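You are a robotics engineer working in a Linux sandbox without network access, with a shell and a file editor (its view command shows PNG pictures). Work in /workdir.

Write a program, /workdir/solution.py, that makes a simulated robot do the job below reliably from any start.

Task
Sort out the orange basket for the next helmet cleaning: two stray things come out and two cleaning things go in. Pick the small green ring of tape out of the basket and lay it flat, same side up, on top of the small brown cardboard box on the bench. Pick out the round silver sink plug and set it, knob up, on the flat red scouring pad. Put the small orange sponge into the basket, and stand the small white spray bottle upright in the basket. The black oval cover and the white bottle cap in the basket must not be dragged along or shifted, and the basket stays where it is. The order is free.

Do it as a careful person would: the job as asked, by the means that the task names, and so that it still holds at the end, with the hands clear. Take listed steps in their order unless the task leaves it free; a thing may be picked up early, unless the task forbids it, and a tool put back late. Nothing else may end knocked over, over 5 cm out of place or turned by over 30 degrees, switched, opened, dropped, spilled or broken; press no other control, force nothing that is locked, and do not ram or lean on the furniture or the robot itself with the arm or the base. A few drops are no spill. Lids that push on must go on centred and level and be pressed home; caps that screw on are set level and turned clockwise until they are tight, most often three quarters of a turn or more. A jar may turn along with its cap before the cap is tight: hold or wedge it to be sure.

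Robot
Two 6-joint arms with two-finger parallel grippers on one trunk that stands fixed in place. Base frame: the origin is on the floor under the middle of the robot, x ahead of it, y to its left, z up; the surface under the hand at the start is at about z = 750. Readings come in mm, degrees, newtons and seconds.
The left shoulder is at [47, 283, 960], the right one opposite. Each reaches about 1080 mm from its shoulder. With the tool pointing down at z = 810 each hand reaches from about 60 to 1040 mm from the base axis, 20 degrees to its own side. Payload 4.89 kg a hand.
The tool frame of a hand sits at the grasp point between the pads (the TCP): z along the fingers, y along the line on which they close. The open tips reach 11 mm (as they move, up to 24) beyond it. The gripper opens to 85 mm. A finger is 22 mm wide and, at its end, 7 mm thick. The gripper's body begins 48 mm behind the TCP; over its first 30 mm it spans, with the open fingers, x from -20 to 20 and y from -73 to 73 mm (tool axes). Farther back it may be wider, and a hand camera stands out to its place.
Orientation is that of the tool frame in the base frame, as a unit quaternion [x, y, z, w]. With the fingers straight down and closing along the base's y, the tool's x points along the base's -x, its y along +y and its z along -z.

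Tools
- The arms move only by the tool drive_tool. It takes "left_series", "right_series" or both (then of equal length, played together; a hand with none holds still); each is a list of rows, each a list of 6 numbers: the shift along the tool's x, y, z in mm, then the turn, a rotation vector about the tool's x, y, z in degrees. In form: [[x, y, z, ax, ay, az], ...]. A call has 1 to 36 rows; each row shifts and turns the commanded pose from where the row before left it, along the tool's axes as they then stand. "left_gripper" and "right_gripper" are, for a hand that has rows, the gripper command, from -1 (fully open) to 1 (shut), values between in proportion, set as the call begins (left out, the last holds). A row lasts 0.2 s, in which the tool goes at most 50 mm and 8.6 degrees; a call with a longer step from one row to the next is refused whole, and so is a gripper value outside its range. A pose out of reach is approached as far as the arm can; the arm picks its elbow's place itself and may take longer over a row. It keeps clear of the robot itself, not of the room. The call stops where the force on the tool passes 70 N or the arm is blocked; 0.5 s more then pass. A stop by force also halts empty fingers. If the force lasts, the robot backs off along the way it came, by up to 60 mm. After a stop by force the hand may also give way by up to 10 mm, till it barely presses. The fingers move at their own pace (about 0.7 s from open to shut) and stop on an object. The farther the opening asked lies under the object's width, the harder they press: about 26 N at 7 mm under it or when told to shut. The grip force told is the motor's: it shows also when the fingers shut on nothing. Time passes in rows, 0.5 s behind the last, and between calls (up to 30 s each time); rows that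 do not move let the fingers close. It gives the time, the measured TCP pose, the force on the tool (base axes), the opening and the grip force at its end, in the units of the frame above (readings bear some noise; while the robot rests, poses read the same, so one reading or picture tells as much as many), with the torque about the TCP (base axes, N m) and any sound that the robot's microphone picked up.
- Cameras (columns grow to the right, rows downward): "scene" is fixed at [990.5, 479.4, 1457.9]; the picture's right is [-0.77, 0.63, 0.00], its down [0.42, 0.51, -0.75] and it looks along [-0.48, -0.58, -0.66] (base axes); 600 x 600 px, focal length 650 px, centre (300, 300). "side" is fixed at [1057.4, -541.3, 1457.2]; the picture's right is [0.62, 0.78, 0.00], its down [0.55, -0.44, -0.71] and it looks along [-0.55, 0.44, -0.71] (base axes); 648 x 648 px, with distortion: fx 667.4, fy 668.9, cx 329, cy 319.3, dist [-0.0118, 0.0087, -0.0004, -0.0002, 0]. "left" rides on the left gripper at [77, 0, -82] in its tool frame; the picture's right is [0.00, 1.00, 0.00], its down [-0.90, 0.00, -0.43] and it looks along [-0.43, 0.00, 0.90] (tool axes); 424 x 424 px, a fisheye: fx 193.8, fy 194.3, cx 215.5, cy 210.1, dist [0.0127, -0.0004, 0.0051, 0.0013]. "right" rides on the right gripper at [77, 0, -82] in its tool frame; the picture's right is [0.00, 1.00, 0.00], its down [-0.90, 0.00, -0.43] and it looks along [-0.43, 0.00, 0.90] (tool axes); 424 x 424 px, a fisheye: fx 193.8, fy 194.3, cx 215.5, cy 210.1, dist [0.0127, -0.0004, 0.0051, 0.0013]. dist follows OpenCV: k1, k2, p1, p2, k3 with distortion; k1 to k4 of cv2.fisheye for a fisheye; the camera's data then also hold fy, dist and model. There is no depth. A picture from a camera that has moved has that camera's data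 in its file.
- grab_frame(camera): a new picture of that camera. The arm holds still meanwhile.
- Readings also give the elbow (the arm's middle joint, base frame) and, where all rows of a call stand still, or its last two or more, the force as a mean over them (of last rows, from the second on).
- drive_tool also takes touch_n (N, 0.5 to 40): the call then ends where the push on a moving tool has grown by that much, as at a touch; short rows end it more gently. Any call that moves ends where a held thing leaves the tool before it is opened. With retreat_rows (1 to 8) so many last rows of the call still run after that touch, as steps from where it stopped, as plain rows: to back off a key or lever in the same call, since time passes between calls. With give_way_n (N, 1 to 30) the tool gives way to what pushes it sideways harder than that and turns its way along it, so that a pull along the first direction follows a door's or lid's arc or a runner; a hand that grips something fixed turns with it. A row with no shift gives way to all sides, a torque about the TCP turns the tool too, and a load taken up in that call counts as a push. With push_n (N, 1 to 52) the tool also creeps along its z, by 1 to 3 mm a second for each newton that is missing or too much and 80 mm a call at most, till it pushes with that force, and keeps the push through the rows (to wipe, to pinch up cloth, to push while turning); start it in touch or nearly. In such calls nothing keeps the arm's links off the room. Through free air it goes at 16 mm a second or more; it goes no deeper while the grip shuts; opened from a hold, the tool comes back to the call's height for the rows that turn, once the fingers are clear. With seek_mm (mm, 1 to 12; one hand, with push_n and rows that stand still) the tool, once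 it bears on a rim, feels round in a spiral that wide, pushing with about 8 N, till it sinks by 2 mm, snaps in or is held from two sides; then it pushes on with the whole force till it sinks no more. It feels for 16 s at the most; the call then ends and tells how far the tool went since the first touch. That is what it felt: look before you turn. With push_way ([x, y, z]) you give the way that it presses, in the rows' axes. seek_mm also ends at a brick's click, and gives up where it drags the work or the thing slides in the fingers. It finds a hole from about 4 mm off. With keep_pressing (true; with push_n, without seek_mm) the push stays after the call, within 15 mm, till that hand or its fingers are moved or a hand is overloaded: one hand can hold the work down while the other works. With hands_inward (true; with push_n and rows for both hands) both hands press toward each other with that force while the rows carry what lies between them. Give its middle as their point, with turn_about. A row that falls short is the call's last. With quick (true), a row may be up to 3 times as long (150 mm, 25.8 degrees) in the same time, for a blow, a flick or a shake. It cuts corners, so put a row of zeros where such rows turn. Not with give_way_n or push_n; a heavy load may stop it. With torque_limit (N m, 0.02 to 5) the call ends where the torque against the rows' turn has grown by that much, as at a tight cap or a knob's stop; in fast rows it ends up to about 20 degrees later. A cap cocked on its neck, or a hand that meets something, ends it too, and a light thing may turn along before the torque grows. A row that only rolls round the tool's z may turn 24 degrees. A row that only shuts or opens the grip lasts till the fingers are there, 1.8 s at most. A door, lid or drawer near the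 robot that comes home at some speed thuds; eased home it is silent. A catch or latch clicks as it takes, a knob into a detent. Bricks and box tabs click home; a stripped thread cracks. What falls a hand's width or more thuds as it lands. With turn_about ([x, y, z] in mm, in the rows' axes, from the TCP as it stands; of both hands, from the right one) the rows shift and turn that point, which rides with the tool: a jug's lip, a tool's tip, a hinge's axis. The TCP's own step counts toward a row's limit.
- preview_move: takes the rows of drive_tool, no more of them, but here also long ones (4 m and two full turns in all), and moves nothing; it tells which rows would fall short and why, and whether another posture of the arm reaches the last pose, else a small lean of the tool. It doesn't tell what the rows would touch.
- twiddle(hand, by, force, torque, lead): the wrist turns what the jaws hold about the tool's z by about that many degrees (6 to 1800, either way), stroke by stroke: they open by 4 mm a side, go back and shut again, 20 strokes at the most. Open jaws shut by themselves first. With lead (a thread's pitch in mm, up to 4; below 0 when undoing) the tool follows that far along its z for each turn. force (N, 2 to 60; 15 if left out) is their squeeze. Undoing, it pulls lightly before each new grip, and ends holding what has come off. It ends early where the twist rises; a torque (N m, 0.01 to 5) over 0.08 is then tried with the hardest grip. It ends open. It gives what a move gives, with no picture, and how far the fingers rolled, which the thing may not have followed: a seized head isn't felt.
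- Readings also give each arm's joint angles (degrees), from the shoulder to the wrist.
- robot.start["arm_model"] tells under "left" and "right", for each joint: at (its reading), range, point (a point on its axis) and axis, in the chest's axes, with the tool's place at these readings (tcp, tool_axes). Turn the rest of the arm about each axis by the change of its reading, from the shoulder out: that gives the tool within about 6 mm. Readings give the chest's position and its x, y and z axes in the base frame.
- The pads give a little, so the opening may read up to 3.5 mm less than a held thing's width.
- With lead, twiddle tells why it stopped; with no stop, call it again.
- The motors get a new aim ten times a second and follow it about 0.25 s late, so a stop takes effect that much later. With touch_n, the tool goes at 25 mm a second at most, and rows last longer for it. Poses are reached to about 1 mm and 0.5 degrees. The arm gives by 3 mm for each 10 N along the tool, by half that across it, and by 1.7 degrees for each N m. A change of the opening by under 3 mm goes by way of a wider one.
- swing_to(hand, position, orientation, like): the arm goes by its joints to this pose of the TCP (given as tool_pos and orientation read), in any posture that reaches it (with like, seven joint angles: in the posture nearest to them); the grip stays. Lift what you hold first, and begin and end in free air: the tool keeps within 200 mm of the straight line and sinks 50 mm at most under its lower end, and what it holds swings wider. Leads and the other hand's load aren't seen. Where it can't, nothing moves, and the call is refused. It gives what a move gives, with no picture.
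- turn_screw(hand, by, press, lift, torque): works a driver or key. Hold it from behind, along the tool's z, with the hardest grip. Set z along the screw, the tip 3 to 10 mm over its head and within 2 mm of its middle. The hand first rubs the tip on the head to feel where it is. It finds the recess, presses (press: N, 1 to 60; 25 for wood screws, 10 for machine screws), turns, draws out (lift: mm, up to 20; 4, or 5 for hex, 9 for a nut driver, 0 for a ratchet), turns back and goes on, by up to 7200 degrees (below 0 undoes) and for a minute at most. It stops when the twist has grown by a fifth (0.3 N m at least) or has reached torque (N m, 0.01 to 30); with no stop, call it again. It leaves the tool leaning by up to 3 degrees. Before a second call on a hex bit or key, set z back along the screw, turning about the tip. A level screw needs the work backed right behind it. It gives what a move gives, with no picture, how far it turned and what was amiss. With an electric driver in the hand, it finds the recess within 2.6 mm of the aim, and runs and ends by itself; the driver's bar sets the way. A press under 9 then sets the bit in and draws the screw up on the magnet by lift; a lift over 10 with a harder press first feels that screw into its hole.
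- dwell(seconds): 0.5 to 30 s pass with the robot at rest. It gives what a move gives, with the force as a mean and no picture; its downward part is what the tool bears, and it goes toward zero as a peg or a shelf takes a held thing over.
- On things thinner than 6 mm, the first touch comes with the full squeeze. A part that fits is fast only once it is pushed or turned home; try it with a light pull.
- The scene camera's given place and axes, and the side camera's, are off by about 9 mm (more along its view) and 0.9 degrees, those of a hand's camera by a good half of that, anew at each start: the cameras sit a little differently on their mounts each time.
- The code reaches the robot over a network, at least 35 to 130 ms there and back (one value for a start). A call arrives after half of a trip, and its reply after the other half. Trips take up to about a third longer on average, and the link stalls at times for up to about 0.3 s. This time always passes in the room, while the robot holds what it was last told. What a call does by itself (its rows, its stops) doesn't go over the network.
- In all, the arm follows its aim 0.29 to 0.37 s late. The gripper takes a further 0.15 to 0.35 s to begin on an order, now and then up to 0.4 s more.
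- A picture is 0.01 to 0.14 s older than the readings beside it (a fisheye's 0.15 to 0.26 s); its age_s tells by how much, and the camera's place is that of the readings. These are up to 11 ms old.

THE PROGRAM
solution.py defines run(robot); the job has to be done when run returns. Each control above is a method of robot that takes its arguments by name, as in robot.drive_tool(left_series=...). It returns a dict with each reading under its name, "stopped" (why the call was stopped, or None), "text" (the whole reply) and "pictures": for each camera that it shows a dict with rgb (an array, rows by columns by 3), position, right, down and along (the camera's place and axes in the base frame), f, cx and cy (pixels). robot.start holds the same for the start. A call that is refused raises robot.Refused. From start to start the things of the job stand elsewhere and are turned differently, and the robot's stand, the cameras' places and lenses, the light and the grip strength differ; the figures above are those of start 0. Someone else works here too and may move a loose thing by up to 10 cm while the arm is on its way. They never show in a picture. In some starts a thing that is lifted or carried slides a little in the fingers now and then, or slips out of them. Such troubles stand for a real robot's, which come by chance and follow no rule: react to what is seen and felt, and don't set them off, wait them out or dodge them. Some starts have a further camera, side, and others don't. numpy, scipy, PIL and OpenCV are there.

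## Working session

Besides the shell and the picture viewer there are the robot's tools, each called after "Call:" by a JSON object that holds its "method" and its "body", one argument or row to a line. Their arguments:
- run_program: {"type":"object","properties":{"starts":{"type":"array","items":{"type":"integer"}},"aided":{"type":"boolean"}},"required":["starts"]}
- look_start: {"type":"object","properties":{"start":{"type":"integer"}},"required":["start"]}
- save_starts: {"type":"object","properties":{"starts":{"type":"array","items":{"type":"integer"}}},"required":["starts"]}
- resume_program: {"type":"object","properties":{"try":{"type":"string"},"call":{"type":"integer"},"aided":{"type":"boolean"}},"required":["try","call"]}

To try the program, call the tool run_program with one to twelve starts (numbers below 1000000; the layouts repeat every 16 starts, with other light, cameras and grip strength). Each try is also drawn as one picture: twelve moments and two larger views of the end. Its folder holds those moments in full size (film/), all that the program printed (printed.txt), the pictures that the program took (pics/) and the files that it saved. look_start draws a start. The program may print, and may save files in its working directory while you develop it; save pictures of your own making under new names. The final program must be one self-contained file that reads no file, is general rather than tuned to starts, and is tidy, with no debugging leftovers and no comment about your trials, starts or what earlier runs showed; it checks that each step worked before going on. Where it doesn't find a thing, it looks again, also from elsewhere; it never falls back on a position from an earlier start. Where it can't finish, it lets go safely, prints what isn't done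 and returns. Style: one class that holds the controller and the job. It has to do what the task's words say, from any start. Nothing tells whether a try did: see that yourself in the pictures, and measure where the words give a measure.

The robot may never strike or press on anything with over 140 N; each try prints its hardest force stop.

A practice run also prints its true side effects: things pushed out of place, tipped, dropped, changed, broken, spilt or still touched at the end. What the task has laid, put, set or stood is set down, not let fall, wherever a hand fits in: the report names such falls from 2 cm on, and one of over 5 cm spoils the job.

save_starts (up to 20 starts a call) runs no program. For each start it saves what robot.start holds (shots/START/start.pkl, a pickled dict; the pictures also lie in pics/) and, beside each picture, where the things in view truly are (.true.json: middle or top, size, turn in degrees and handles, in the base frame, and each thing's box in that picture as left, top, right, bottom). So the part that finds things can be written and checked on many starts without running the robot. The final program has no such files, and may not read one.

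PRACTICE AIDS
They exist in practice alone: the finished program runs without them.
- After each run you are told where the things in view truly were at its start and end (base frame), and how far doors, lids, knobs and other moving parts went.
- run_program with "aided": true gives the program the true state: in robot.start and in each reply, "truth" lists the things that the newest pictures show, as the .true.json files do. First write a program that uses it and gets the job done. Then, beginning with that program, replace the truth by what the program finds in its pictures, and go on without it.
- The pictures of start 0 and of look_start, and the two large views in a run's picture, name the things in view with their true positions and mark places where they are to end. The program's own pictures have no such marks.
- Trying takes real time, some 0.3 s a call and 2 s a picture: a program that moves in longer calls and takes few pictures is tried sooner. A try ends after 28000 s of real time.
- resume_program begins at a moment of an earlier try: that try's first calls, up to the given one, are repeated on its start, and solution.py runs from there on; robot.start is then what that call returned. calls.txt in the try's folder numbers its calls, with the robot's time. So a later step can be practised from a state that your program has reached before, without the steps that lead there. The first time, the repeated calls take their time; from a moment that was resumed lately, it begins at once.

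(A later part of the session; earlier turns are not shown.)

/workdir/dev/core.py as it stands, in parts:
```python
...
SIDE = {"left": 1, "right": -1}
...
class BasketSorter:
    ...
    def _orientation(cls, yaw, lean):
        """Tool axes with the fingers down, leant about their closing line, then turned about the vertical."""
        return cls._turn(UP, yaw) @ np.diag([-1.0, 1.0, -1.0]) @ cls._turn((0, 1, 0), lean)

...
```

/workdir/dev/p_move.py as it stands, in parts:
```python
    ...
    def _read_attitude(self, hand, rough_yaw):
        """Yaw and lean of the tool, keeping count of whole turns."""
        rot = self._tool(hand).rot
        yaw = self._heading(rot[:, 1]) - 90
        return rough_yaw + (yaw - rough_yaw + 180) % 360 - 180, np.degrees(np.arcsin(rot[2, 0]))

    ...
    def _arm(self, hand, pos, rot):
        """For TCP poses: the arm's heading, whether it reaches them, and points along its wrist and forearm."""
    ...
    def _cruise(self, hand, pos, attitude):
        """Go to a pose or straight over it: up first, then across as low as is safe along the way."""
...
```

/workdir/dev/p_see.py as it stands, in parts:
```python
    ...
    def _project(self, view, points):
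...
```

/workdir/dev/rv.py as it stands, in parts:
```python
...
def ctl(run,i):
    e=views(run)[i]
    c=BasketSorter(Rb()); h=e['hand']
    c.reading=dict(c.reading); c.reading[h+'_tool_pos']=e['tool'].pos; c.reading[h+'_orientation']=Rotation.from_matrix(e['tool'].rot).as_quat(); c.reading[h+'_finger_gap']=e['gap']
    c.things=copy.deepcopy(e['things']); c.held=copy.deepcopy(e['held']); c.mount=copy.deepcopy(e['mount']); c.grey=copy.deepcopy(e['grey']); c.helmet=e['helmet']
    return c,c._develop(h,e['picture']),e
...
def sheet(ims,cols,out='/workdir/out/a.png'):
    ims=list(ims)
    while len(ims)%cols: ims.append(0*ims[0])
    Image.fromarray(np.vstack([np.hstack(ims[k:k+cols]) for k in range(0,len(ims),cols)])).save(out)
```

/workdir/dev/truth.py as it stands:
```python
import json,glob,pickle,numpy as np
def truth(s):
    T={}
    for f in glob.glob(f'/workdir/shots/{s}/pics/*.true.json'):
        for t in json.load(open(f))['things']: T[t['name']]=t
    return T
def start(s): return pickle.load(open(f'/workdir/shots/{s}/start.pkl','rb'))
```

Call:
{"method": "run_program", "body": {
  "starts": [14,15,16,17,19,21,23,24],
  "aided": true
}}

```text
start 14: the program ran to its end; ended at 430 s after 206 calls; force stops 0; side effects: basket was pushed out of place; insulating tape was dropped, not set down; sink drain plug was dropped, not set down; picture: runs/008_start14/film.png
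truly, at the start (base frame, mm): insulating tape middle [491.0, -29.0, 763.0], turned 15.0 degrees; pivot kit box middle [667.0, -349.0, 770.0], turned 150.0 degrees; plug middle [600.0, 10.0, 767.0], turned 15.0 degrees; scouring pad middle [492.0, -265.0, 755.0], turned -156.0 degrees; orange applicator sponge middle [520.0, 250.0, 762.0]; basket top [520.0, -21.0, 754.0], turned 105.0 degrees; small white spray bottle middle [430.0, 193.0, 816.0], turned -111.0 degrees; spare pivot cover middle [426.0, -47.0, 758.0], turned 106.0 degrees; yellow oil bottle cap middle [541.0, 0.0, 763.0], turned 15.0 degrees; spray button middle [430.0, 193.0, 894.0], slid to -0.0 (shut 0.0, open 5.0); grey helmet visor middle [838.0, 293.0, 860.0], turned to -0.0 degrees (shut 0.0, open 75.0); grey helmet right vent slider middle [784.0, 481.0, 957.0], slid to -0.0 (shut 0.0, open 9.0); grey helmet middle [838.0, 378.0, 879.0], turned 0.0 degrees; grey buffing cloth middle [917.0, -404.0, 759.0], its own corners [[870.0, -288.0, 758.0], [948.0, -506.0, 767.0], [879.0, -482.0, 761.0], [961.0, -271.0, 774.0]], 50% lying open; yellow polishing cloth middle [899.0, -217.0, 754.0], its own corners [[818.0, -175.0, 753.0], [847.0, -179.0, 753.0], [978.0, -214.0, 757.0], [955.0, -163.0, 758.0]], 59% lying open; orange basket middle [520.0, -21.0, 815.0], turned 105.0 degrees
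truly, at the end (base frame, mm): insulating tape middle [669.0, -348.0, 799.0], turned 65.0 degrees; pivot kit box middle [667.0, -349.0, 770.0], turned 150.0 degrees; plug middle [495.0, -264.0, 772.0], turned 19.0 degrees; scouring pad middle [492.0, -265.0, 754.0], turned -156.0 degrees; orange applicator sponge middle [499.0, 31.0, 766.0]; basket top [529.0, 44.0, 754.0], turned 115.0 degrees; small white spray bottle middle [552.0, 91.0, 820.0], turned -125.0 degrees; spare pivot cover middle [446.0, -2.0, 758.0], turned 114.0 degrees; yellow oil bottle cap middle [573.0, 55.0, 763.0], turned 19.0 degrees
truly, parts that move: spray button slides from 0 (shut) to 5 (open) mm: -0 at the start, -0 to -0 on the way, -0 at the end; grey helmet visor turns from 0 (shut) to 75 (open) degrees: -0 at the start, -0 to -0 on the way, -0 at the end; grey helmet right vent slider slides from 0 (shut) to 9 (open) mm: -0 at the start, -0 to -0 on the way, -0 at the end; white helmet visor turns from 0 (shut) to 75 (open) degrees: -0 at the start, -0 to -0 on the way, -0 at the end; black and yellow helmet visor turns from 0 (shut) to 75 (open) degrees: -0 at the start, -0 to -0 on the way, -0 at the end
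Trouble with the tape: the tape slipped out of the fingers.
Trouble with the plug: the plug slipped out of the fingers.
Trouble with the sponge: the sponge slipped out of the fingers.

start 15: the program ran to its end; ended at 667 s after 303 calls; force stops 0; side effects: sink drain plug tipped; sink drain plug was dropped, not set down; plug was let fall 15 cm into its place; picture: runs/008_start15/film.png
truly, at the start (base frame, mm): insulating tape middle [626.0, 20.0, 763.0], turned -68.0 degrees; pivot kit box middle [682.0, -372.0, 770.0], turned 129.0 degrees; plug middle [677.0, -84.0, 767.0], turned -68.0 degrees; scouring pad middle [497.0, -305.0, 755.0], turned -129.0 degrees; orange applicator sponge middle [520.0, 250.0, 762.0]; basket top [637.0, -8.0, 754.0], turned 22.0 degrees; small white spray bottle middle [626.0, 279.0, 816.0], turned -53.0 degrees; spare pivot cover middle [600.0, 83.0, 758.0], turned 23.0 degrees; yellow oil bottle cap middle [661.0, -27.0, 763.0], turned -68.0 degrees; spray button middle [626.0, 279.0, 894.0], slid to -0.0 (shut 0.0, open 5.0); orange basket middle [637.0, -8.0, 815.0], turned 22.0 degrees; grey buffing cloth middle [917.0, -404.0, 759.0], its own corners [[870.0, -288.0, 758.0], [948.0, -506.0, 767.0], [879.0, -482.0, 761.0], [961.0, -271.0, 774.0]], 50% lying open; yellow polishing cloth middle [899.0, -217.0, 754.0], its own corners [[818.0, -175.0, 753.0], [847.0, -179.0, 753.0], [978.0, -214.0, 757.0], [955.0, -163.0, 758.0]], 59% lying open; grey helmet visor middle [838.0, 293.0, 860.0], turned to -0.0 degrees (shut 0.0, open 75.0); grey helmet middle [838.0, 378.0, 879.0], turned 0.0 degrees; paper cup middle [864.0, -77.0, 778.0], turned -90.0 degrees
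truly, at the end (base frame, mm): insulating tape middle [682.0, -372.0, 799.0], turned -96.0 degrees; pivot kit box middle [682.0, -372.0, 770.0], turned 129.0 degrees; plug middle [621.0, -66.0, 767.0], turned 114.0 degrees; scouring pad middle [497.0, -305.0, 755.0], turned -129.0 degrees; orange applicator sponge middle [624.0, 12.0, 766.0]; basket top [638.0, -11.0, 754.0], turned 23.0 degrees; small white spray bottle middle [698.0, -64.0, 820.0], turned -31.0 degrees; spare pivot cover middle [604.0, 70.0, 758.0], turned 31.0 degrees; yellow oil bottle cap middle [662.0, -28.0, 763.0], turned -67.0 degrees
truly, parts that move: spray button slides from 0 (shut) to 5 (open) mm: -0 at the start, -0 to -0 on the way, -0 at the end; grey helmet visor turns from 0 (shut) to 75 (open) degrees: -0 at the start, -0 to -0 on the way, -0 at the end; white helmet visor turns from 0 (shut) to 75 (open) degrees: -0 at the start, -0 to -0 on the way, -0 at the end; black and yellow helmet visor turns from 0 (shut) to 75 (open) degrees: -0 at the start, -0 to -0 on the way, -0 at the end; grey helmet right vent slider slides from 0 (shut) to 9 (open) mm: -0 at the start, -0 to -0 on the way, -0 at the end
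Trouble with the tape: the tape slipped out of the fingers.
Trouble with the plug: the plug slipped out of the fingers.
Trouble with the plug: the right hand met something on its way down.
Trouble with the plug: the right hand met something on its way down.
Trouble with the plug: the right hand met something on its way down.
Trouble with the plug: the right hand met something on its way down.
Trouble with the plug: the right hand met something on its way down.
Trouble with the sponge: the sponge slipped out of the fingers.
Trouble with the bottle: the bottle slipped out of the fingers.
Trouble with the plug: the right hand met something on its way down.
Trouble with the plug: the right hand met something on its way down.
Trouble with the plug: the right hand met something on its way down.
Not done: the plug was not seen in its place (pad).

start 16: the program ran to its end; ended at 771 s after 342 calls; force stops 0; side effects: sink drain plug tipped; insulating tape tipped; sink drain plug was dropped, not set down; plug was let fall 16 cm into its place; picture: runs/008_start16/film.png
truly, at the start (base frame, mm): insulating tape middle [581.0, 69.0, 763.0], turned 0.0 degrees; pivot kit box middle [721.0, -378.0, 770.0], turned 18.0 degrees; plug middle [696.0, 78.0, 767.0], turned 0.0 degrees; scouring pad middle [514.0, -200.0, 755.0], turned 31.0 degrees; orange applicator sponge middle [520.0, 300.0, 762.0]; basket top [611.0, 69.0, 754.0], turned 90.0 degrees; small white spray bottle middle [412.0, 209.0, 816.0], turned -175.0 degrees; spare pivot cover middle [513.0, 68.0, 758.0], turned 91.0 degrees; yellow oil bottle cap middle [637.0, 84.0, 763.0], turned 0.0 degrees; spray button middle [412.0, 209.0, 894.0], slid to -0.0 (shut 0.0, open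 5.0); orange basket middle [611.0, 69.0, 815.0], turned 90.0 degrees; grey buffing cloth middle [917.0, -354.0, 759.0], its own corners [[870.0, -238.0, 758.0], [948.0, -456.0, 767.0], [879.0, -432.0, 761.0], [961.0, -221.0, 774.0]], 50% lying open; yellow polishing cloth middle [899.0, -167.0, 754.0], its own corners [[818.0, -125.0, 753.0], [847.0, -129.0, 753.0], [978.0, -164.0, 757.0], [955.0, -113.0, 758.0]], 59% lying open; grey helmet visor middle [838.0, 343.0, 860.0], turned to -0.0 degrees (shut 0.0, open 75.0); paper cup middle [864.0, -27.0, 778.0], turned -90.0 degrees; grey helmet middle [838.0, 428.0, 879.0], turned 0.0 degrees
truly, at the end (base frame, mm): insulating tape middle [720.0, -376.0, 799.0], turned -86.0 degrees; pivot kit box middle [721.0, -378.0, 770.0], turned 18.0 degrees; plug middle [645.0, 103.0, 767.0], turned 14.0 degrees; scouring pad middle [514.0, -200.0, 755.0], turned 31.0 degrees; orange applicator sponge middle [589.0, 94.0, 766.0]; basket top [610.0, 68.0, 754.0], turned 90.0 degrees; small white spray bottle middle [697.0, 70.0, 820.0], turned 136.0 degrees; spare pivot cover middle [511.0, 70.0, 758.0], turned 91.0 degrees; yellow oil bottle cap middle [634.0, 77.0, 763.0], turned -1.0 degrees
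truly, parts that move: spray button slides from 0 (shut) to 5 (open) mm: -0 at the start, -0 to -0 on the way, -0 at the end; grey helmet visor turns from 0 (shut) to 75 (open) degrees: -0 at the start, -0 to -0 on the way, -0 at the end; white helmet visor turns from 0 (shut) to 75 (open) degrees: -0 at the start, -0 to -0 on the way, -0 at the end; black and yellow helmet visor turns from 0 (shut) to 75 (open) degrees: -0 at the start, -0 to -0 on the way, -0 at the end; grey helmet right vent slider slides from 0 (shut) to 9 (open) mm: -0 at the start, -0 to -0 on the way, -0 at the end
Trouble with the tape: the tape slipped out of the fingers.
Trouble with the plug: the plug slipped out of the fingers.
Trouble with the plug: the right hand met something on its way down.
Trouble with the plug: the right hand met something on its way down.
Trouble with the plug: things keep moving.
Trouble with the plug: the right hand met something on its way down.
Trouble with the plug: the right hand met something on its way down.
Trouble with the sponge: the sponge slipped out of the fingers.
Trouble with the bottle: the bottle slipped out of the fingers.
Trouble with the plug: there is no room for the right hand.
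Trouble with the plug: there is no room for the right hand.
Trouble with the plug: there is no room for the right hand.
Not done: the plug was not seen in its place (pad).

start 17: the program ran to its end; ended at 1299 s after 557 calls; force stops 0; side effects: sink drain plug tipped; sink drain plug on the floor; sink drain plug was dropped, not set down; sink drain plug doesn't lie flat; picture: runs/008_start17/film.png
truly, at the start (base frame, mm): insulating tape middle [621.0, -98.0, 763.0], turned -162.0 degrees; pivot kit box middle [791.0, -386.0, 770.0], turned 28.0 degrees; plug middle [515.0, -142.0, 767.0], turned -162.0 degrees; scouring pad middle [524.0, -496.0, 755.0], turned 86.0 degrees; orange applicator sponge middle [570.0, 200.0, 762.0]; basket top [593.0, -107.0, 754.0], turned -72.0 degrees; small white spray bottle middle [866.0, 14.0, 816.0], turned 33.0 degrees; spare pivot cover middle [686.0, -76.0, 758.0], turned -71.0 degrees; yellow oil bottle cap middle [573.0, -130.0, 763.0], turned -162.0 degrees; orange basket middle [593.0, -107.0, 815.0], turned -72.0 degrees; spray button middle [866.0, 14.0, 894.0], slid to -0.0 (shut 0.0, open 5.0); grey helmet visor middle [888.0, 243.0, 860.0], turned to -0.0 degrees (shut 0.0, open 75.0); grey helmet middle [888.0, 328.0, 879.0], turned 0.0 degrees; paper cup middle [914.0, -127.0, 778.0], turned -90.0 degrees; grey helmet right vent slider middle [834.0, 431.0, 957.0], slid to -0.0 (shut 0.0, open 9.0)
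truly, at the end (base frame, mm): insulating tape middle [790.0, -387.0, 799.0], turned -119.0 degrees; pivot kit box middle [793.0, -389.0, 770.0], turned 27.0 degrees; plug middle [347.0, 35.0, 17.0], turned 51.0 degrees; scouring pad middle [524.0, -496.0, 755.0], turned 86.0 degrees; orange applicator sponge middle [624.0, -98.0, 766.0]; basket top [593.0, -104.0, 754.0], turned -73.0 degrees; small white spray bottle middle [866.0, 14.0, 816.0], turned 33.0 degrees; spare pivot cover middle [686.0, -75.0, 758.0], turned -72.0 degrees; yellow oil bottle cap middle [573.0, -128.0, 763.0], turned -162.0 degrees
truly, parts that move: spray button slides from 0 (shut) to 5 (open) mm: -0 at the start, -0 to -0 on the way, -0 at the end; grey helmet visor turns from 0 (shut) to 75 (open) degrees: -0 at the start, -0 to -0 on the way, -0 at the end; grey helmet right vent slider slides from 0 (shut) to 9 (open) mm: -0 at the start, -0 to -0 on the way, -0 at the end; white helmet visor turns from 0 (shut) to 75 (open) degrees: -0 at the start, -0 to -0 on the way, -0 at the end; matt black helmet visor turns from 0 (shut) to 75 (open) degrees: -0 at the start, -0 to -0 on the way, -0 at the end
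Trouble with the tape: the tape slipped out of the fingers.
Trouble with the plug: the plug slipped out of the fingers.
Trouble with the plug: the left hand has no place to look from.
Trouble with the plug: the left hand has no place to look from.
Trouble with the plug: the left hand has no place to look from.
Trouble with the plug: the left hand has no place to look from.
Trouble with the plug: the left hand has no place to look from.
Trouble with the plug: the left hand has no place to look from.
Trouble with the sponge: the sponge slipped out of the fingers.
Trouble with the bottle: the right arm fell short of its goal.
Trouble with the bottle: the right arm fell short of its goal.
Trouble with the bottle: the right arm fell short of its goal.
Trouble with the bottle: the right arm fell short of its goal.
Trouble with the bottle: the right arm fell short of its goal.
Trouble with the bottle: the right arm fell short of its goal.
Trouble with the bottle: the right arm fell short of its goal.
Trouble with the bottle: the right arm fell short of its goal.
Trouble with the bottle: the right arm fell short of its goal.
Trouble with the bottle: the right arm fell short of its goal.
Trouble with the plug: the left hand has no place to look from.
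Trouble with the plug: the left hand has no place to look from.
Trouble with the plug: the left hand has no place to look from.
Trouble with the plug: the left hand has no place to look from.
Not done: the plug was not seen in its place (pad).
Not done: the bottle was not seen in its place (basket).

start 19: the program ran to its end; ended at 839 s after 399 calls; force stops 0; side effects: sink drain plug tipped; bottle amber/cap was pushed out of place; sink drain plug was dropped, not set down; plug was let fall 15 cm into its place; picture: runs/008_start19/film.png
truly, at the start (base frame, mm): insulating tape middle [591.0, 44.0, 763.0], turned 24.0 degrees; pivot kit box middle [741.0, -258.0, 770.0], turned -153.0 degrees; plug middle [692.0, 98.0, 767.0], turned 24.0 degrees; scouring pad middle [583.0, -195.0, 755.0], turned 170.0 degrees; orange applicator sponge middle [520.0, 300.0, 762.0]; basket top [618.0, 56.0, 754.0], turned 114.0 degrees; small white spray bottle middle [444.0, 301.0, 816.0], turned 153.0 degrees; spare pivot cover middle [528.0, 16.0, 758.0], turned 115.0 degrees; yellow oil bottle cap middle [636.0, 80.0, 763.0], turned 24.0 degrees; spray button middle [444.0, 301.0, 894.0], slid to -0.0 (shut 0.0, open 5.0); grey helmet visor middle [838.0, 343.0, 860.0], turned to -0.0 degrees (shut 0.0, open 75.0); orange basket middle [618.0, 56.0, 815.0], turned 114.0 degrees; grey helmet right vent slider middle [784.0, 531.0, 957.0], slid to -0.0 (shut 0.0, open 9.0); yellow polishing cloth middle [899.0, -167.0, 754.0], its own corners [[818.0, -125.0, 753.0], [847.0, -129.0, 753.0], [978.0, -164.0, 757.0], [955.0, -113.0, 758.0]], 59% lying open; paper cup middle [864.0, -27.0, 778.0], turned -90.0 degrees; grey helmet middle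 [838.0, 428.0, 879.0], turned 0.0 degrees
truly, at the end (base frame, mm): insulating tape middle [740.0, -258.0, 799.0], turned -17.0 degrees; pivot kit box middle [741.0, -258.0, 770.0], turned -153.0 degrees; plug middle [641.0, -58.0, 763.0], turned -38.0 degrees; scouring pad middle [545.0, -143.0, 755.0], turned 165.0 degrees; orange applicator sponge middle [558.0, 59.0, 766.0]; basket top [616.0, 58.0, 754.0], turned 112.0 degrees; small white spray bottle middle [611.0, 24.0, 820.0], turned 56.0 degrees; spare pivot cover middle [529.0, 15.0, 758.0], turned 113.0 degrees; yellow oil bottle cap middle [687.0, 20.0, 763.0], turned -46.0 degrees
truly, parts that move: spray button slides from 0 (shut) to 5 (open) mm: -0 at the start, -0 to -0 on the way, -0 at the end; grey helmet visor turns from 0 (shut) to 75 (open) degrees: -0 at the start, -0 to -0 on the way, -0 at the end; grey helmet right vent slider slides from 0 (shut) to 9 (open) mm: -0 at the start, -0 to -0 on the way, -0 at the end; grey helmet left vent slider slides from 0 (shut) to 9 (open) mm: -0 at the start, -0 to -0 on the way, -0 at the end; white helmet visor turns from 0 (shut) to 75 (open) degrees: -0 at the start, -0 to -0 on the way, -0 at the end
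Trouble with the tape: the tape slipped out of the fingers.
Trouble with the plug: the plug slipped out of the fingers.
Trouble with the plug: the right hand met something on its way down.
Trouble with the plug: the right hand met something on its way down.
Trouble with the plug: the right hand met something on its way down.
Trouble with the plug: the right hand met something on its way down.
Trouble with the plug: the right hand met something on its way down.
Trouble with the sponge: the sponge slipped out of the fingers.
Trouble with the sponge: there is no room for the left hand.
Trouble with the sponge: there is no room for the left hand.
Trouble with the sponge: there is no room for the left hand.
Trouble with the sponge: there is no room for the left hand.
Trouble with the sponge: there is no room for the left hand.
Trouble with the bottle: the bottle slipped out of the fingers.
Trouble with the sponge: there is no room for the left hand.
Trouble with the sponge: there is no room for the left hand.
Trouble with the sponge: there is no room for the left hand.
Trouble with the plug: the right hand met something on its way down.
Trouble with the plug: the right hand met something on its way down.
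Trouble with the plug: the right hand met something on its way down.
Not done: the plug was not seen in its place (pad).
Not done: the sponge was not seen in its place (basket).

start 21: the program ran to its end; ended at 457 s after 224 calls; force stops 0; side effects: insulating tape tipped; insulating tape was dropped, not set down; sink drain plug was dropped, not set down; picture: runs/008_start21/film.png
truly, at the start (base frame, mm): insulating tape middle [539.0, 63.0, 763.0], turned -31.0 degrees; pivot kit box middle [612.0, -251.0, 770.0], turned 39.0 degrees; plug middle [642.0, 12.0, 767.0], turned -31.0 degrees; scouring pad middle [409.0, -295.0, 755.0], turned 39.0 degrees; orange applicator sponge middle [470.0, 300.0, 762.0]; basket top [565.0, 48.0, 754.0], turned 59.0 degrees; small white spray bottle middle [651.0, 245.0, 816.0], turned -88.0 degrees; spare pivot cover middle [481.0, 98.0, 758.0], turned 60.0 degrees; yellow oil bottle cap middle [595.0, 47.0, 763.0], turned -31.0 degrees; spray button middle [651.0, 245.0, 894.0], slid to -0.0 (shut 0.0, open 5.0); grey helmet right vent slider middle [734.0, 531.0, 957.0], slid to -0.0 (shut 0.0, open 9.0); grey helmet middle [788.0, 428.0, 879.0], turned 0.0 degrees; grey helmet visor middle [788.0, 343.0, 860.0], turned to -0.0 degrees (shut 0.0, open 75.0); chin strap ring middle [851.0, 295.0, 755.0], turned -90.0 degrees; orange basket middle [565.0, 48.0, 815.0], turned 59.0 degrees; yellow polishing cloth middle [849.0, -167.0, 754.0], its own corners [[768.0, -125.0, 753.0], [797.0, -129.0, 753.0], [928.0, -164.0, 757.0], [905.0, -113.0, 758.0]], 59% lying open
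truly, at the end (base frame, mm): insulating tape middle [614.0, -251.0, 799.0], turned -111.0 degrees; pivot kit box middle [612.0, -251.0, 770.0], turned 39.0 degrees; plug middle [409.0, -296.0, 772.0], turned -40.0 degrees; scouring pad middle [409.0, -295.0, 754.0], turned 39.0 degrees; orange applicator sponge middle [536.0, 65.0, 766.0]; basket top [565.0, 48.0, 754.0], turned 59.0 degrees; small white spray bottle middle [612.0, -9.0, 820.0], turned 131.0 degrees; spare pivot cover middle [481.0, 98.0, 758.0], turned 60.0 degrees; yellow oil bottle cap middle [595.0, 47.0, 763.0], turned -31.0 degrees
truly, parts that move: spray button slides from 0 (shut) to 5 (open) mm: -0 at the start, -0 to -0 on the way, -0 at the end; grey helmet right vent slider slides from 0 (shut) to 9 (open) mm: -0 at the start, -0 to -0 on the way, -0 at the end; grey helmet visor turns from 0 (shut) to 75 (open) degrees: -0 at the start, -0 to -0 on the way, -0 at the end; white helmet visor turns from 0 (shut) to 75 (open) degrees: -0 at the start, -0 to -0 on the way, -0 at the end; black and yellow helmet visor turns from 0 (shut) to 75 (open) degrees: -0 at the start, -0 to -0 on the way, -0 at the end; red helmet visor turns from 0 (shut) to 75 (open) degrees: 39.6 at the start, 39.6 to 39.6 on the way, 39.6 at the end
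Trouble with the tape: the tape slipped out of the fingers.
Trouble with the plug: the plug slipped out of the fingers.
Trouble with the sponge: the sponge slipped out of the fingers.
Trouble with the bottle: the bottle slipped out of the fingers.

start 23: the program ran to its end; ended at 1645 s after 772 calls; force stops 0; side effects: bottle amber/cap was pushed out of place; spray was dropped, not set down; plug was let fall 4 cm into its place; small white spray bottle was let fall 16 cm into its place; picture: runs/008_start23/film.png
truly, at the start (base frame, mm): insulating tape middle [633.0, 83.0, 763.0], turned -160.0 degrees; pivot kit box middle [707.0, -248.0, 770.0], turned 137.0 degrees; plug middle [528.0, 36.0, 767.0], turned -160.0 degrees; scouring pad middle [513.0, -237.0, 755.0], turned -2.0 degrees; orange applicator sponge middle [520.0, 300.0, 762.0]; basket top [605.0, 73.0, 754.0], turned -70.0 degrees; small white spray bottle middle [647.0, 254.0, 816.0], turned 1.0 degrees; spare pivot cover middle [697.0, 106.0, 758.0], turned -69.0 degrees; yellow oil bottle cap middle [586.0, 50.0, 763.0], turned -160.0 degrees; spray button middle [647.0, 254.0, 894.0], slid to -0.0 (shut 0.0, open 5.0); grey helmet visor middle [838.0, 343.0, 860.0], turned to -0.0 degrees (shut 0.0, open 75.0); grey helmet middle [838.0, 428.0, 879.0], turned 0.0 degrees; grey helmet right vent slider middle [784.0, 531.0, 957.0], slid to -0.0 (shut 0.0, open 9.0); chin strap ring middle [901.0, 295.0, 755.0], turned -90.0 degrees; orange basket middle [605.0, 73.0, 815.0], turned -70.0 degrees; tissue scrap middle [974.0, 189.0, 754.0], its own corners [[962.0, 196.0, 752.0], [964.0, 179.0, 752.0], [986.0, 182.0, 753.0], [983.0, 197.0, 752.0]], 100%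 lying open
truly, at the end (base frame, mm): insulating tape middle [707.0, -250.0, 799.0], turned 128.0 degrees; pivot kit box middle [707.0, -248.0, 770.0], turned 137.0 degrees; plug middle [523.0, -57.0, 893.0], turned -143.0 degrees; scouring pad middle [513.0, -237.0, 755.0], turned -2.0 degrees; orange applicator sponge middle [656.0, 33.0, 766.0]; basket top [608.0, 69.0, 754.0], turned -71.0 degrees; small white spray bottle middle [585.0, 76.0, 820.0], turned -95.0 degrees; spare pivot cover middle [701.0, 104.0, 758.0], turned -68.0 degrees; yellow oil bottle cap middle [529.0, 30.0, 763.0], turned -155.0 degrees
truly, parts that move: spray button slides from 0 (shut) to 5 (open) mm: -0 at the start, -0 to -0 on the way, -0 at the end; grey helmet visor turns from 0 (shut) to 75 (open) degrees: -0 at the start, -0 to -0 on the way, -0 at the end; grey helmet right vent slider slides from 0 (shut) to 9 (open) mm: -0 at the start, -0 to -0 on the way, -0 at the end; white helmet visor turns from 0 (shut) to 75 (open) degrees: -0 at the start, -0 to -0 on the way, -0 at the end; black and yellow helmet visor turns from 0 (shut) to 75 (open) degrees: -0 at the start, -0 to -0 on the way, -0 at the end; white helmet left vent slider slides from 0 (shut) to 9 (open) mm: -0 at the start, -0 to -0 on the way, -0 at the end
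Trouble with the tape: the tape slipped out of the fingers.
Trouble with the plug: the plug slipped out of the fingers.
Trouble with the plug: the plug was not found.
Trouble with the plug: the left hand has no place to look from.
Trouble with the plug: the plug was not found.
Trouble with the plug: the plug was not found.
Trouble with the plug: the plug was not found.
Trouble with the plug: the plug was not found.
Trouble with the sponge: the sponge slipped out of the fingers.
Trouble with the sponge: there is no room for the left hand.
Trouble with the sponge: there is no room for the left hand.
Trouble with the sponge: there is no room for the left hand.
Trouble with the sponge: there is no room for the left hand.
Trouble with the sponge: there is no room for the left hand.
Trouble with the bottle: the bottle slipped out of the fingers.
Trouble with the bottle: there is no room for the left hand.
Trouble with the bottle: there is no room for the left hand.
Trouble with the bottle: there is no room for the left hand.
Trouble with the sponge: there is no room for the left hand.
Trouble with the sponge: there is no room for the left hand.
Trouble with the sponge: there is no room for the left hand.
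Trouble with the plug: the left hand has no place to look from.
Trouble with the plug: the left hand has no place to look from.
Trouble with the plug: the left hand has no place to look from.
Trouble with the plug: the left hand has no place to look from.
Not done: the plug was not seen in its place (pad).
Not done: the sponge was not seen in its place (basket).

start 24: the program ran to its end; ended at 474 s after 225 calls; force stops 0; side effects: spray tipped; bottle amber/cap was pushed out of place; picture: runs/008_start24/film.png
truly, at the start (base frame, mm): insulating tape middle [607.0, 24.0, 763.0], turned 37.0 degrees; pivot kit box middle [759.0, -304.0, 770.0], turned 120.0 degrees; plug middle [694.0, 99.0, 767.0], turned 37.0 degrees; scouring pad middle [576.0, -367.0, 755.0], turned 46.0 degrees; orange applicator sponge middle [520.0, 250.0, 762.0]; basket top [631.0, 42.0, 754.0], turned 127.0 degrees; small white spray bottle middle [672.0, 388.0, 816.0], turned 171.0 degrees; spare pivot cover middle [552.0, -16.0, 758.0], turned 127.0 degrees; yellow oil bottle cap middle [643.0, 69.0, 763.0], turned 37.0 degrees; spray button middle [672.0, 388.0, 894.0], slid to -0.0 (shut 0.0, open 5.0); orange basket middle [631.0, 42.0, 815.0], turned 127.0 degrees; grey helmet visor middle [838.0, 293.0, 860.0], turned to -0.0 degrees (shut 0.0, open 75.0); grey helmet middle [838.0, 378.0, 879.0], turned 0.0 degrees
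truly, at the end (base frame, mm): insulating tape middle [759.0, -304.0, 799.0], turned 19.0 degrees; pivot kit box middle [759.0, -304.0, 770.0], turned 120.0 degrees; plug middle [575.0, -368.0, 772.0], turned 127.0 degrees; scouring pad middle [576.0, -367.0, 754.0], turned 46.0 degrees; orange applicator sponge middle [667.0, 79.0, 766.0]; basket top [633.0, 39.0, 754.0], turned 126.0 degrees; small white spray bottle middle [582.0, 14.0, 772.0], turned 18.0 degrees; spare pivot cover middle [553.0, -20.0, 758.0], turned 127.0 degrees; yellow oil bottle cap middle [748.0, 61.0, 763.0], turned 67.0 degrees
truly, parts that move: spray button slides from 0 (shut) to 5 (open) mm: -0 at the start, -0 to -0 on the way, -0 at the end; grey helmet visor turns from 0 (shut) to 75 (open) degrees: -0 at the start, -0 to -0 on the way, -0 at the end; white helmet visor turns from 0 (shut) to 75 (open) degrees: -0 at the start, -0 to -0 on the way, -0 at the end; black and yellow helmet visor turns from 0 (shut) to 75 (open) degrees: -0 at the start, -0 to -0 on the way, -0 at the end; red helmet visor turns from 0 (shut) to 75 (open) degrees: 39.6 at the start, 39.6 to 39.6 on the way, 39.6 at the end; grey helmet right vent slider slides from 0 (shut) to 9 (open) mm: -0 at the start, -0 to -0 on the way, -0 at the end
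Trouble with the tape: the tape slipped out of the fingers.
Trouble with the plug: the plug slipped out of the fingers.
Trouble with the sponge: the sponge slipped out of the fingers.
Trouble with the bottle: the bottle slipped out of the fingers.
Trouble with the bottle: there is no room for the left hand.
Trouble with the bottle: there is no room for the left hand.
Trouble with the bottle: there is no room for the left hand.
Trouble with the bottle: there is no room for the left hand.
Trouble with the bottle: there is no room for the left hand.
Trouble with the bottle: there is no room for the left hand.
Trouble with the bottle: there is no room for the left hand.
Trouble with the bottle: there is no room for the left hand.
Not done: the bottle was not seen in its place (basket).
```

```bash
cd /workdir; grep -nE "DROP|TROUBLE|TRUTH moved basket" runs/008_start14/dev.txt | cut -c1-150; n=$(grep -n "TRUTH moved basket" runs/008_start14/dev.txt | awk -F: '{print $1}' | tail -1); sed -n "$((n-16)),$((n+1))p" runs/008_start14/dev.txt | cut -c1-170
```

```text
58:37 93.7 DROP tape 20 [ 597. -222.  904.]
61:39 98.3 TROUBLE RuntimeError('the tape slipped out of the fingers')
116:82 173.0 DROP plug 2 [586. -17. 960.]
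119:84 177.2 TROUBLE RuntimeError('the plug slipped out of the fingers')
177:127 257.9 DROP sponge 13 [510. 138. 948.]
180:129 262.3 TROUBLE RuntimeError('the sponge slipped out of the fingers')
203:145 296.8 TRUTH moved basket [520.0, -20.0, 815.0] -> [521.0, -23.0, 815.0] tilt 0
243:174 364.4 DROP bottle 17 [ 509.   97. 1008.]
251:178 373.9 TRUTH moved basket [521.0, -23.0, 815.0] -> [529.0, 44.0, 815.0] tilt 0
168 352.7 look 55 left [316. 210. 896.]
169 352.7   drive l 10 {'touch_n': 5} [422.8, 195.2, 831.8] gap 59.8 0.2 F [-0.4, -0.3, 0.1] 
170 355.5 look 56 left [315. 211. 861.]
171 355.5   drive l 6 {'left_gripper': 1.0} [422.8, 195.1, 832.0] gap 36.9 21.7 F [0.8, 0.1, 0.6] 
172 358.1   drive l 6 {} [421.5, 193.4, 856.9] gap 36.9 22.8 F [0.2, -0.1, -0.8] 
172 360.0 PLAN left basket ([589.0, 7.0, 836.0], [31.0, -32.0], 16.3, 'basket') 0.0
173 360.0   drive l 5 {} [423.0, 194.1, 916.5] gap 36.9 22.8 F [-0.3, 0.4, -0.6] 
174 361.9   drive l 9 {} [509.2, 96.7, 1008.5] gap 36.9 22.9 F [-0.2, 0.7, -0.9] 
174 364.4 DROP bottle 17 [ 509.   97. 1008.]
175 364.4   drive l 5 {'left_gripper': -0.2} [546.7, 56.6, 1008.3] gap 50.6 0.0 F [0.7, 0.1, 0.6] 
176 366.1   drive l 6 {'left_gripper': 1.0} [546.4, 56.9, 1008.9] gap 25.3 22.7 F [-0.7, -0.1, 1.5] 
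177 368.6   drive l 23 {} [588.7, 7.0, 973.4] gap 24.1 23.2 F [0.1, 0.2, 1.4] 
178 373.9 TRUTH moved sponge [490.0, -29.0, 766.0] -> [499.0, 31.0, 766.0] tilt None
178 373.9 TRUTH slid bottle [-16.1  -7.4  -7.4] tilt 5
178 373.9 TRUTH moved cover [427.0, -49.0, 758.0] -> [446.0, -2.0, 758.0] tilt 0
178 373.9 TRUTH moved cap [543.0, -2.0, 763.0] -> [573.0, 55.0, 763.0] tilt 0
178 373.9 TRUTH moved basket [521.0, -23.0, 815.0] -> [529.0, 44.0, 815.0] tilt 0
178 373.9 look 57 left [ 495.  -49. 1003.]
```

```bash
cd /workdir; n=$(grep -n "fell short" runs/008_start17/dev.txt | awk -F: '{print $1}' | head -1); sed -n "$((n-12)),$((n+8))p" runs/008_start17/dev.txt | cut -c1-170
```

```text
349 817.6 detect basket ([593.1, -103.4, 750.0], 17, 'tilt', 0, 'err', [0.1, 0.6]) 0.98
349 817.6 DONE ('sponge', 6) True
349 817.6 TRANSFER ('bottle', 6)
350 817.6   drive r 5 {} [695.5, -74.5, 1008.0] gap 53.0 0.2 F [-0.4, -0.2, 0.1] 
351 819.9   drive r 5 {} [778.4, -49.1, 1067.4] gap 53.0 0.0 F [0.0, -0.6, 0.1] 
352 821.6 look 140 right [ 706.  -75. 1149.]
352 821.6 detect bottle ([866.1, 13.7, 750.0], -5, 'tilt', 0, 'err', [0.1, -0.3]) 0.8
353 821.6   drive r 2 {} [767.7, -43.5, 1069.3] gap 53.0 0.0 F [0.3, -0.3, -0.4] 
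354 824.1 look 141 right [ 695.  -69. 1151.]
354 824.1 detect bottle ([865.6, 13.4, 750.0], -8, 'tilt', 0, 'err', [-0.4, -0.6]) 0.79
354 824.1 PLAN right bottle ([865.8, 7.1, 832.1], [-88.0, 32.0], 14.6, (37, 32)) 0.1
355 824.1   drive r 25 {} [788.6, -32.5, 1059.9] gap 53.0 0.0 F [0.4, -0.1, -0.6] 
355 828.9 TROUBLE RuntimeError('the right arm fell short of its goal')
356 828.9   drive r 2 {} [787.3, -33.2, 1064.0] gap 53.0 0.0 F [-0.6, -1.1, -0.7] 
357 831.0   drive r 6 {} [780.4, -44.6, 1068.8] gap 53.0 0.1 F [-0.7, 0.7, -0.4] 
358 833.0 look 142 right [ 708.  -71. 1151.]
358 833.0 detect bottle ([866.2, 14.0, 750.0], 11, 'tilt', 0, 'err', [0.2, 0.0]) 0.78
359 833.0   drive r 2 {} [768.7, -44.0, 1068.1] gap 53.0 0.0 F [0.3, 0.4, -1.0] 
360 836.8 look 143 right [ 696.  -69. 1150.]
360 836.8 detect bottle ([865.7, 13.6, 750.0], 27, 'tilt', 0, 'err', [-0.3, -0.4]) 0.77
360 836.8 PLAN right bottle ([865.4, 7.3, 832.1], [-93.0, 32.0], 14.7, (37, 32)) 0.1
```

```bash
cd /workdir/dev; cat > t4.py <<'EOF'
from rv import *
c,v,e=ctl('008_start17',141); c.shoulder={h:np.add(start(1)["chest position"],start(1)["arm_model"][h]["point"][0]) for h in SIDE}
c.active='right'; c.attitude['right']=c._read_attitude('right',0); print(c.attitude,c.shoulder)
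def fol(hand,way,step,touch=None):
    for p in np.atleast_2d(way)[::3]:
        rot=c._orientation(*p[3:]); a=c._arm(hand,p[:3],rot); print(np.round(p),a.reached,np.round(np.linalg.norm(a.joints[3]-c.shoulder[hand])),np.round(a.heading))
c._follow=fol
c._cruise('right',np.array([865.8,7.1,832.1+35]),(-88,32))
print(start(1)['arm_model']['right'])
EOF
python3 t4.py | cut -c1-900; grep -E "PLAN.*bottle" ../runs/006_start1/dev.txt | cut -c1-160
```

```text
{'left': (np.float64(0.0), np.float64(0.0)), 'right': (np.float64(19.584311707833393), np.float64(-0.019497606318352734))} {'left': array([ 60. , 419.9, 959.9]), 'right': array([  60. , -420.1,  959.9])}
[ 7.710e+02 -4.200e+01  1.069e+03  1.700e+01  1.000e+00] True 782.0 18.0
[ 779.  -38. 1069.    7.    4.] False 802.0 18.0
[ 787.  -33. 1063.   -2.    6.] False 818.0 18.0
[ 796.  -29. 1049.  -11.    9.] False 828.0 17.0
[ 804.  -25. 1036.  -20.   12.] False 835.0 17.0
[ 813.  -20. 1022.  -30.   15.] False 839.0 16.0
[ 821.  -16. 1009.  -39.   17.] False 839.0 15.0
[829. -12. 995. -48.  20.] False 834.0 14.0
[838.  -7. 982. -57.  23.] False 826.0 13.0
[846.  -3. 968. -66.  26.] False 813.0 13.0
[855.   1. 958. -76.  28.] True 798.0 12.0
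[863.   6. 958. -85.  31.] True 783.0 11.0
{'at': [-8.84, -1.31, 0.0, 104.41, 103.1, 90.0, -8.84], 'range': [[-170.0, 170.0], [-95.0, 112.0], [0.0, 0.0], [2.0, 164.0], [-66.0, 273.0], [-170.0, 170.0], [-175.0, 175.0]], 'point': [[60.0, -420.0, 0.0], [81.2, -283.6, 0.0], [81.2, -283.6, 0.0], [51.5, -411.6, 424.9], [428.8, -470.3, 336.0], [448.3, -344.8, 336.0], [547.1, -360.1, 236.0]], 'axis': [[0.0, 0.0, 1.0], [0.1537, 0.9881, 0.0], [0.0, 0.0, 0.0], [0.1537, 0.9881, 0.0], [-0.1537, -0.9881, 0.0], [-0.9881, 0.1537, -0.0001], [0.0001, 0.0, -1.0]], 'slides': [False, False, False, False, False, False, False], 'tcp': [547.1, -360.1, 94.0], 'tool_axes': [[-1.0, 0.0001, -0.0001], [0.0001, 1.0, 0.0], [0.0001, 0.0, -1.0]]}
121 282.7 PLAN bottle {'pos': [858.9, 15.0, 884.2], 'attitude': [-22.1, -18.0], 'room': 22.5, 'merit': 19.2, 'width': 24.5, 'gap': 48.5} 0.1
131 304.0 PLAN bottle {'pos': [513.5, -103.0, 887.0], 'attitude': [-12.1, -18.0], 'room': 22.5, 'merit': 22.9} 0.0
```

```bash
cd /workdir/dev; for s in 15 16 19 23 24 21; do echo "== $s"; grep -E -A9 "DROP" ../runs/008_start$s/dev.txt | grep -E "DROP|TRUTH moved|look" | cut -c1-130 | sed -E 's/^[0-9]+ [0-9.]+ //' | tr '\n' ';' | cut -c1-1000; echo; done
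```

```text
== 15
DROP tape 20 [ 659. -215.  948.];TRUTH moved tape [626.0, 20.0, 763.0] -> [664.0, -251.0, 759.0] tilt 0;look 14 right [ 673. -306. 1031.];look 15 right [ 663. -250. 1031.];DROP plug 4 [ 646. -109.  961.];TRUTH moved plug [677.0, -84.0, 767.0] -> [621.0, -66.0, 767.0] tilt 180;TRUTH moved cover [600.0, 83.0, 758.0] -> [604.0, 70.0, 758.0] tilt 0;TRUTH moved basket [637.0, -8.0, 815.0] -> [638.0, -11.0, 815.0] tilt 0;look 28 right [ 610. -166. 1029.];DROP sponge 3 [535. 222. 911.];TRUTH moved sponge [520.0, 250.0, 762.0] -> [541.0, 260.0, 762.0] tilt None;look 55 left [ 555.  169. 1029.];look 56 left [ 541.  262. 1054.];DROP bottle 7 [ 636.  204. 1008.];TRUTH moved bottle [626.0, 279.0, 816.0] -> [646.0, 193.0, 816.0] tilt 0;look 71 left [ 658.  123. 1149.];look 72 left [ 648.  192. 1148.];

== 16
DROP tape 7 [614. -34. 947.];TRUTH moved tape [581.0, 69.0, 763.0] -> [622.0, -197.0, 765.0] tilt 170;look 14 right [ 644. -130. 1030.];look 15 right [ 623. -198. 1029.];DROP plug 9 [638.  -2. 962.];TRUTH moved plug [696.0, 78.0, 767.0] -> [641.0, 101.0, 767.0] tilt 180;TRUTH moved cap [637.0, 84.0, 763.0] -> [634.0, 78.0, 763.0] tilt 0;look 28 right [ 602.  -65. 1029.];DROP sponge 1 [524. 287. 882.];TRUTH moved sponge [520.0, 300.0, 762.0] -> [534.0, 241.0, 762.0] tilt None;look 79 left [ 537.  233. 1030.];DROP bottle 26 [574.  74. 952.];TRUTH moved plug [641.0, 101.0, 767.0] -> [645.0, 103.0, 767.0] tilt 180;TRUTH moved sponge [577.0, 68.0, 766.0] -> [590.0, 95.0, 767.0] tilt None;TRUTH moved bottle [412.0, 209.0, 816.0] -> [535.0, 38.0, 804.0] tilt 57;TRUTH moved cover [513.0, 68.0, 758.0] -> [511.0, 69.0, 758.0] tilt 0;look 94 left [ 622.   24. 1150.];

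== 19
DROP tape 19 [ 677. -128.  926.];TRUTH moved tape [591.0, 44.0, 763.0] -> [702.0, -131.0, 759.0] tilt 0;look 14 right [ 711. -199. 1030.];DROP plug 17 [628. -57. 961.];TRUTH moved plug [692.0, 98.0, 767.0] -> [647.0, -81.0, 763.0] tilt 180;TRUTH moved cover [528.0, 16.0, 758.0] -> [526.0, 21.0, 758.0] tilt 0;TRUTH moved cap [636.0, 80.0, 763.0] -> [634.0, 85.0, 763.0] tilt 0;TRUTH moved basket [618.0, 56.0, 815.0] -> [614.0, 64.0, 815.0] tilt 0;look 28 right [ 610. -119. 1030.];DROP sponge 21 [577. 130. 955.];TRUTH moved sponge [520.0, 300.0, 762.0] -> [553.0, 70.0, 766.0] tilt None;look 81 left [ 589.   63. 1030.];DROP bottle 20 [ 582.  179. 1008.];TRUTH moved sponge [553.0, 70.0, 766.0] -> [558.0, 59.0, 766.0] tilt None;TRUTH moved bottle [444.0, 301.0, 816.0] -> [634.0, 75.0, 772.0] tilt 90;TRUTH moved cover [526.0, 21.0, 758.0] -> [529.0, 15.0, 758.0] tilt 0;TRUTH moved cap [634.0, 85.0, 763.0] -> [687.0, 20.0, 763.0] tilt 0;TRUTH moved basket [614.0, 64.0, 815.0] -> [616.0, 58.0, 

== 23
DROP tape 13 [664. -50. 948.];TRUTH moved tape [633.0, 83.0, 763.0] -> [670.0, -67.0, 759.0] tilt 0;look 14 right [ 680. -126. 1030.];look 15 right [ 672.  -66. 1029.];DROP plug 10 [528. -45. 961.];TRUTH moved plug [528.0, 36.0, 767.0] -> [523.0, -57.0, 893.0] tilt 0;look 28 right [ 519. -113. 1029.];look 29 right [ 521.   29. 1029.];DROP sponge 19 [585. 174. 953.];TRUTH moved sponge [520.0, 300.0, 762.0] -> [687.0, 61.0, 770.0] tilt None;look 175 left [ 612.  125. 1030.];look 176 left [ 688.   57. 1031.];DROP bottle 16 [ 630.  180. 1008.];TRUTH moved sponge [687.0, 61.0, 770.0] -> [656.0, 33.0, 766.0] tilt None;TRUTH moved bottle [647.0, 254.0, 816.0] -> [557.0, 62.0, 772.0] tilt 90;TRUTH moved cover [697.0, 106.0, 758.0] -> [701.0, 104.0, 758.0] tilt 0;TRUTH moved cap [586.0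, 50.0, 763.0] -> [529.0, 30.0, 763.0] tilt 0;TRUTH moved basket [605.0, 73.0, 815.0] -> [608.0, 69.0, 815.0] tilt 0;

== 24
DROP tape 21 [ 703. -183.  892.];TRUTH moved tape [607.0, 24.0, 763.0] -> [713.0, -204.0, 759.0] tilt 0;look 14 right [ 736. -258. 1030.];DROP plug 5 [669.  14. 962.];TRUTH moved plug [694.0, 99.0, 767.0] -> [656.0, 78.0, 767.0] tilt 0;TRUTH moved cap [643.0, 69.0, 763.0] -> [744.0, 66.0, 763.0] tilt 0;TRUTH moved basket [631.0, 42.0, 815.0] -> [629.0, 44.0, 815.0] tilt 0;look 28 right [ 647.  -77. 1030.];DROP sponge 15 [571. 154. 951.];TRUTH moved sponge [520.0, 250.0, 762.0] -> [576.0, 154.0, 762.0] tilt None;look 42 left [ 597.  106. 1031.];look 43 left [ 579.  153. 1030.];DROP bottle 21 [ 626.  173. 1009.];TRUTH moved sponge [670.0, 82.0, 766.0] -> [667.0, 79.0, 766.0] tilt None;TRUTH moved bottle [672.0, 388.0, 816.0] -> [582.0, 14.0, 772.0] tilt 90;look 58 left [ 617.   92. 1151.];

== 21
DROP tape 14 [571. -72. 948.];TRUTH moved tape [539.0, 63.0, 763.0] -> [562.0, -109.0, 759.0] tilt 180;look 17 right [ 589. -144. 1030.];look 18 right [ 563. -108. 1030.];DROP plug 13 [ 546. -108.  961.];TRUTH moved plug [642.0, 12.0, 767.0] -> [536.0, -133.0, 763.0] tilt 0;look 31 right [ 495. -180. 1030.];look 32 right [ 538. -132. 1030.];DROP sponge 6 [484. 254. 945.];TRUTH moved sponge [470.0, 300.0, 762.0] -> [483.0, 289.0, 762.0] tilt None;look 45 left [ 499.  199. 1031.];look 46 left [ 484.  290. 1030.];DROP bottle 23 [ 630.   86. 1006.];TRUTH moved bottle [651.0, 245.0, 816.0] -> [635.0, 73.0, 820.0] tilt 0;look 61 left [ 632.   30. 1151.];look 62 left [ 635.   75. 1149.];
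```

```bash
cd /workdir/dev; cat > t4.py <<'EOF'
from rv import *
ims=[]
for run,i,n in (('008_start15',28,'plug'),('008_start15',29,'plug'),('008_start16',29,'plug'),('008_start19',28,'plug'),('008_start16',15,'tape'),('008_start21',18,'tape'),('008_start15',15,'tape'),('008_start23',176,'sponge')):
    c,v,e=ctl(run,i); t=e['truth'][n]; print(t)
    p=c._project(v,np.array([t['centre']]))[0]; z=4; half=36
    M=np.array([[z,0,-z*(p[0]-half)],[0,z,-z*(p[1]-half)]],float)
    ims.append(cv2.warpAffine(v.picture['rgb'],M,(2*half*z,2*half*z),flags=cv2.INTER_CUBIC))
sheet(ims,4)
EOF
python3 t4.py | head -4 | cut -c1-200
```

```text
{'name': 'plug', 'centre': [621.0, -66.0, 767.0], 'size': [68.0, 68.0, 27.0], 'yaw': 115.0, 'tilt': 180, 'foot_top_z': [754.0, 781.0], 'handles': [[621.0, -66.0, 758.0]]}
{'name': 'plug', 'centre': [621.0, -66.0, 767.0], 'size': [68.0, 68.0, 27.0], 'yaw': 115.0, 'tilt': 180, 'foot_top_z': [754.0, 781.0], 'handles': [[621.0, -66.0, 758.0]]}
{'name': 'plug', 'centre': [641.0, 101.0, 767.0], 'size': [68.0, 68.0, 27.0], 'yaw': 14.0, 'tilt': 180, 'foot_top_z': [754.0, 781.0], 'handles': [[641.0, 101.0, 758.0]]}
{'name': 'plug', 'centre': [647.0, -81.0, 763.0], 'size': [68.0, 68.0, 27.0], 'yaw': -42.0, 'tilt': 180, 'foot_top_z': [750.0, 777.0], 'handles': [[647.0, -81.0, 754.0]]}
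```

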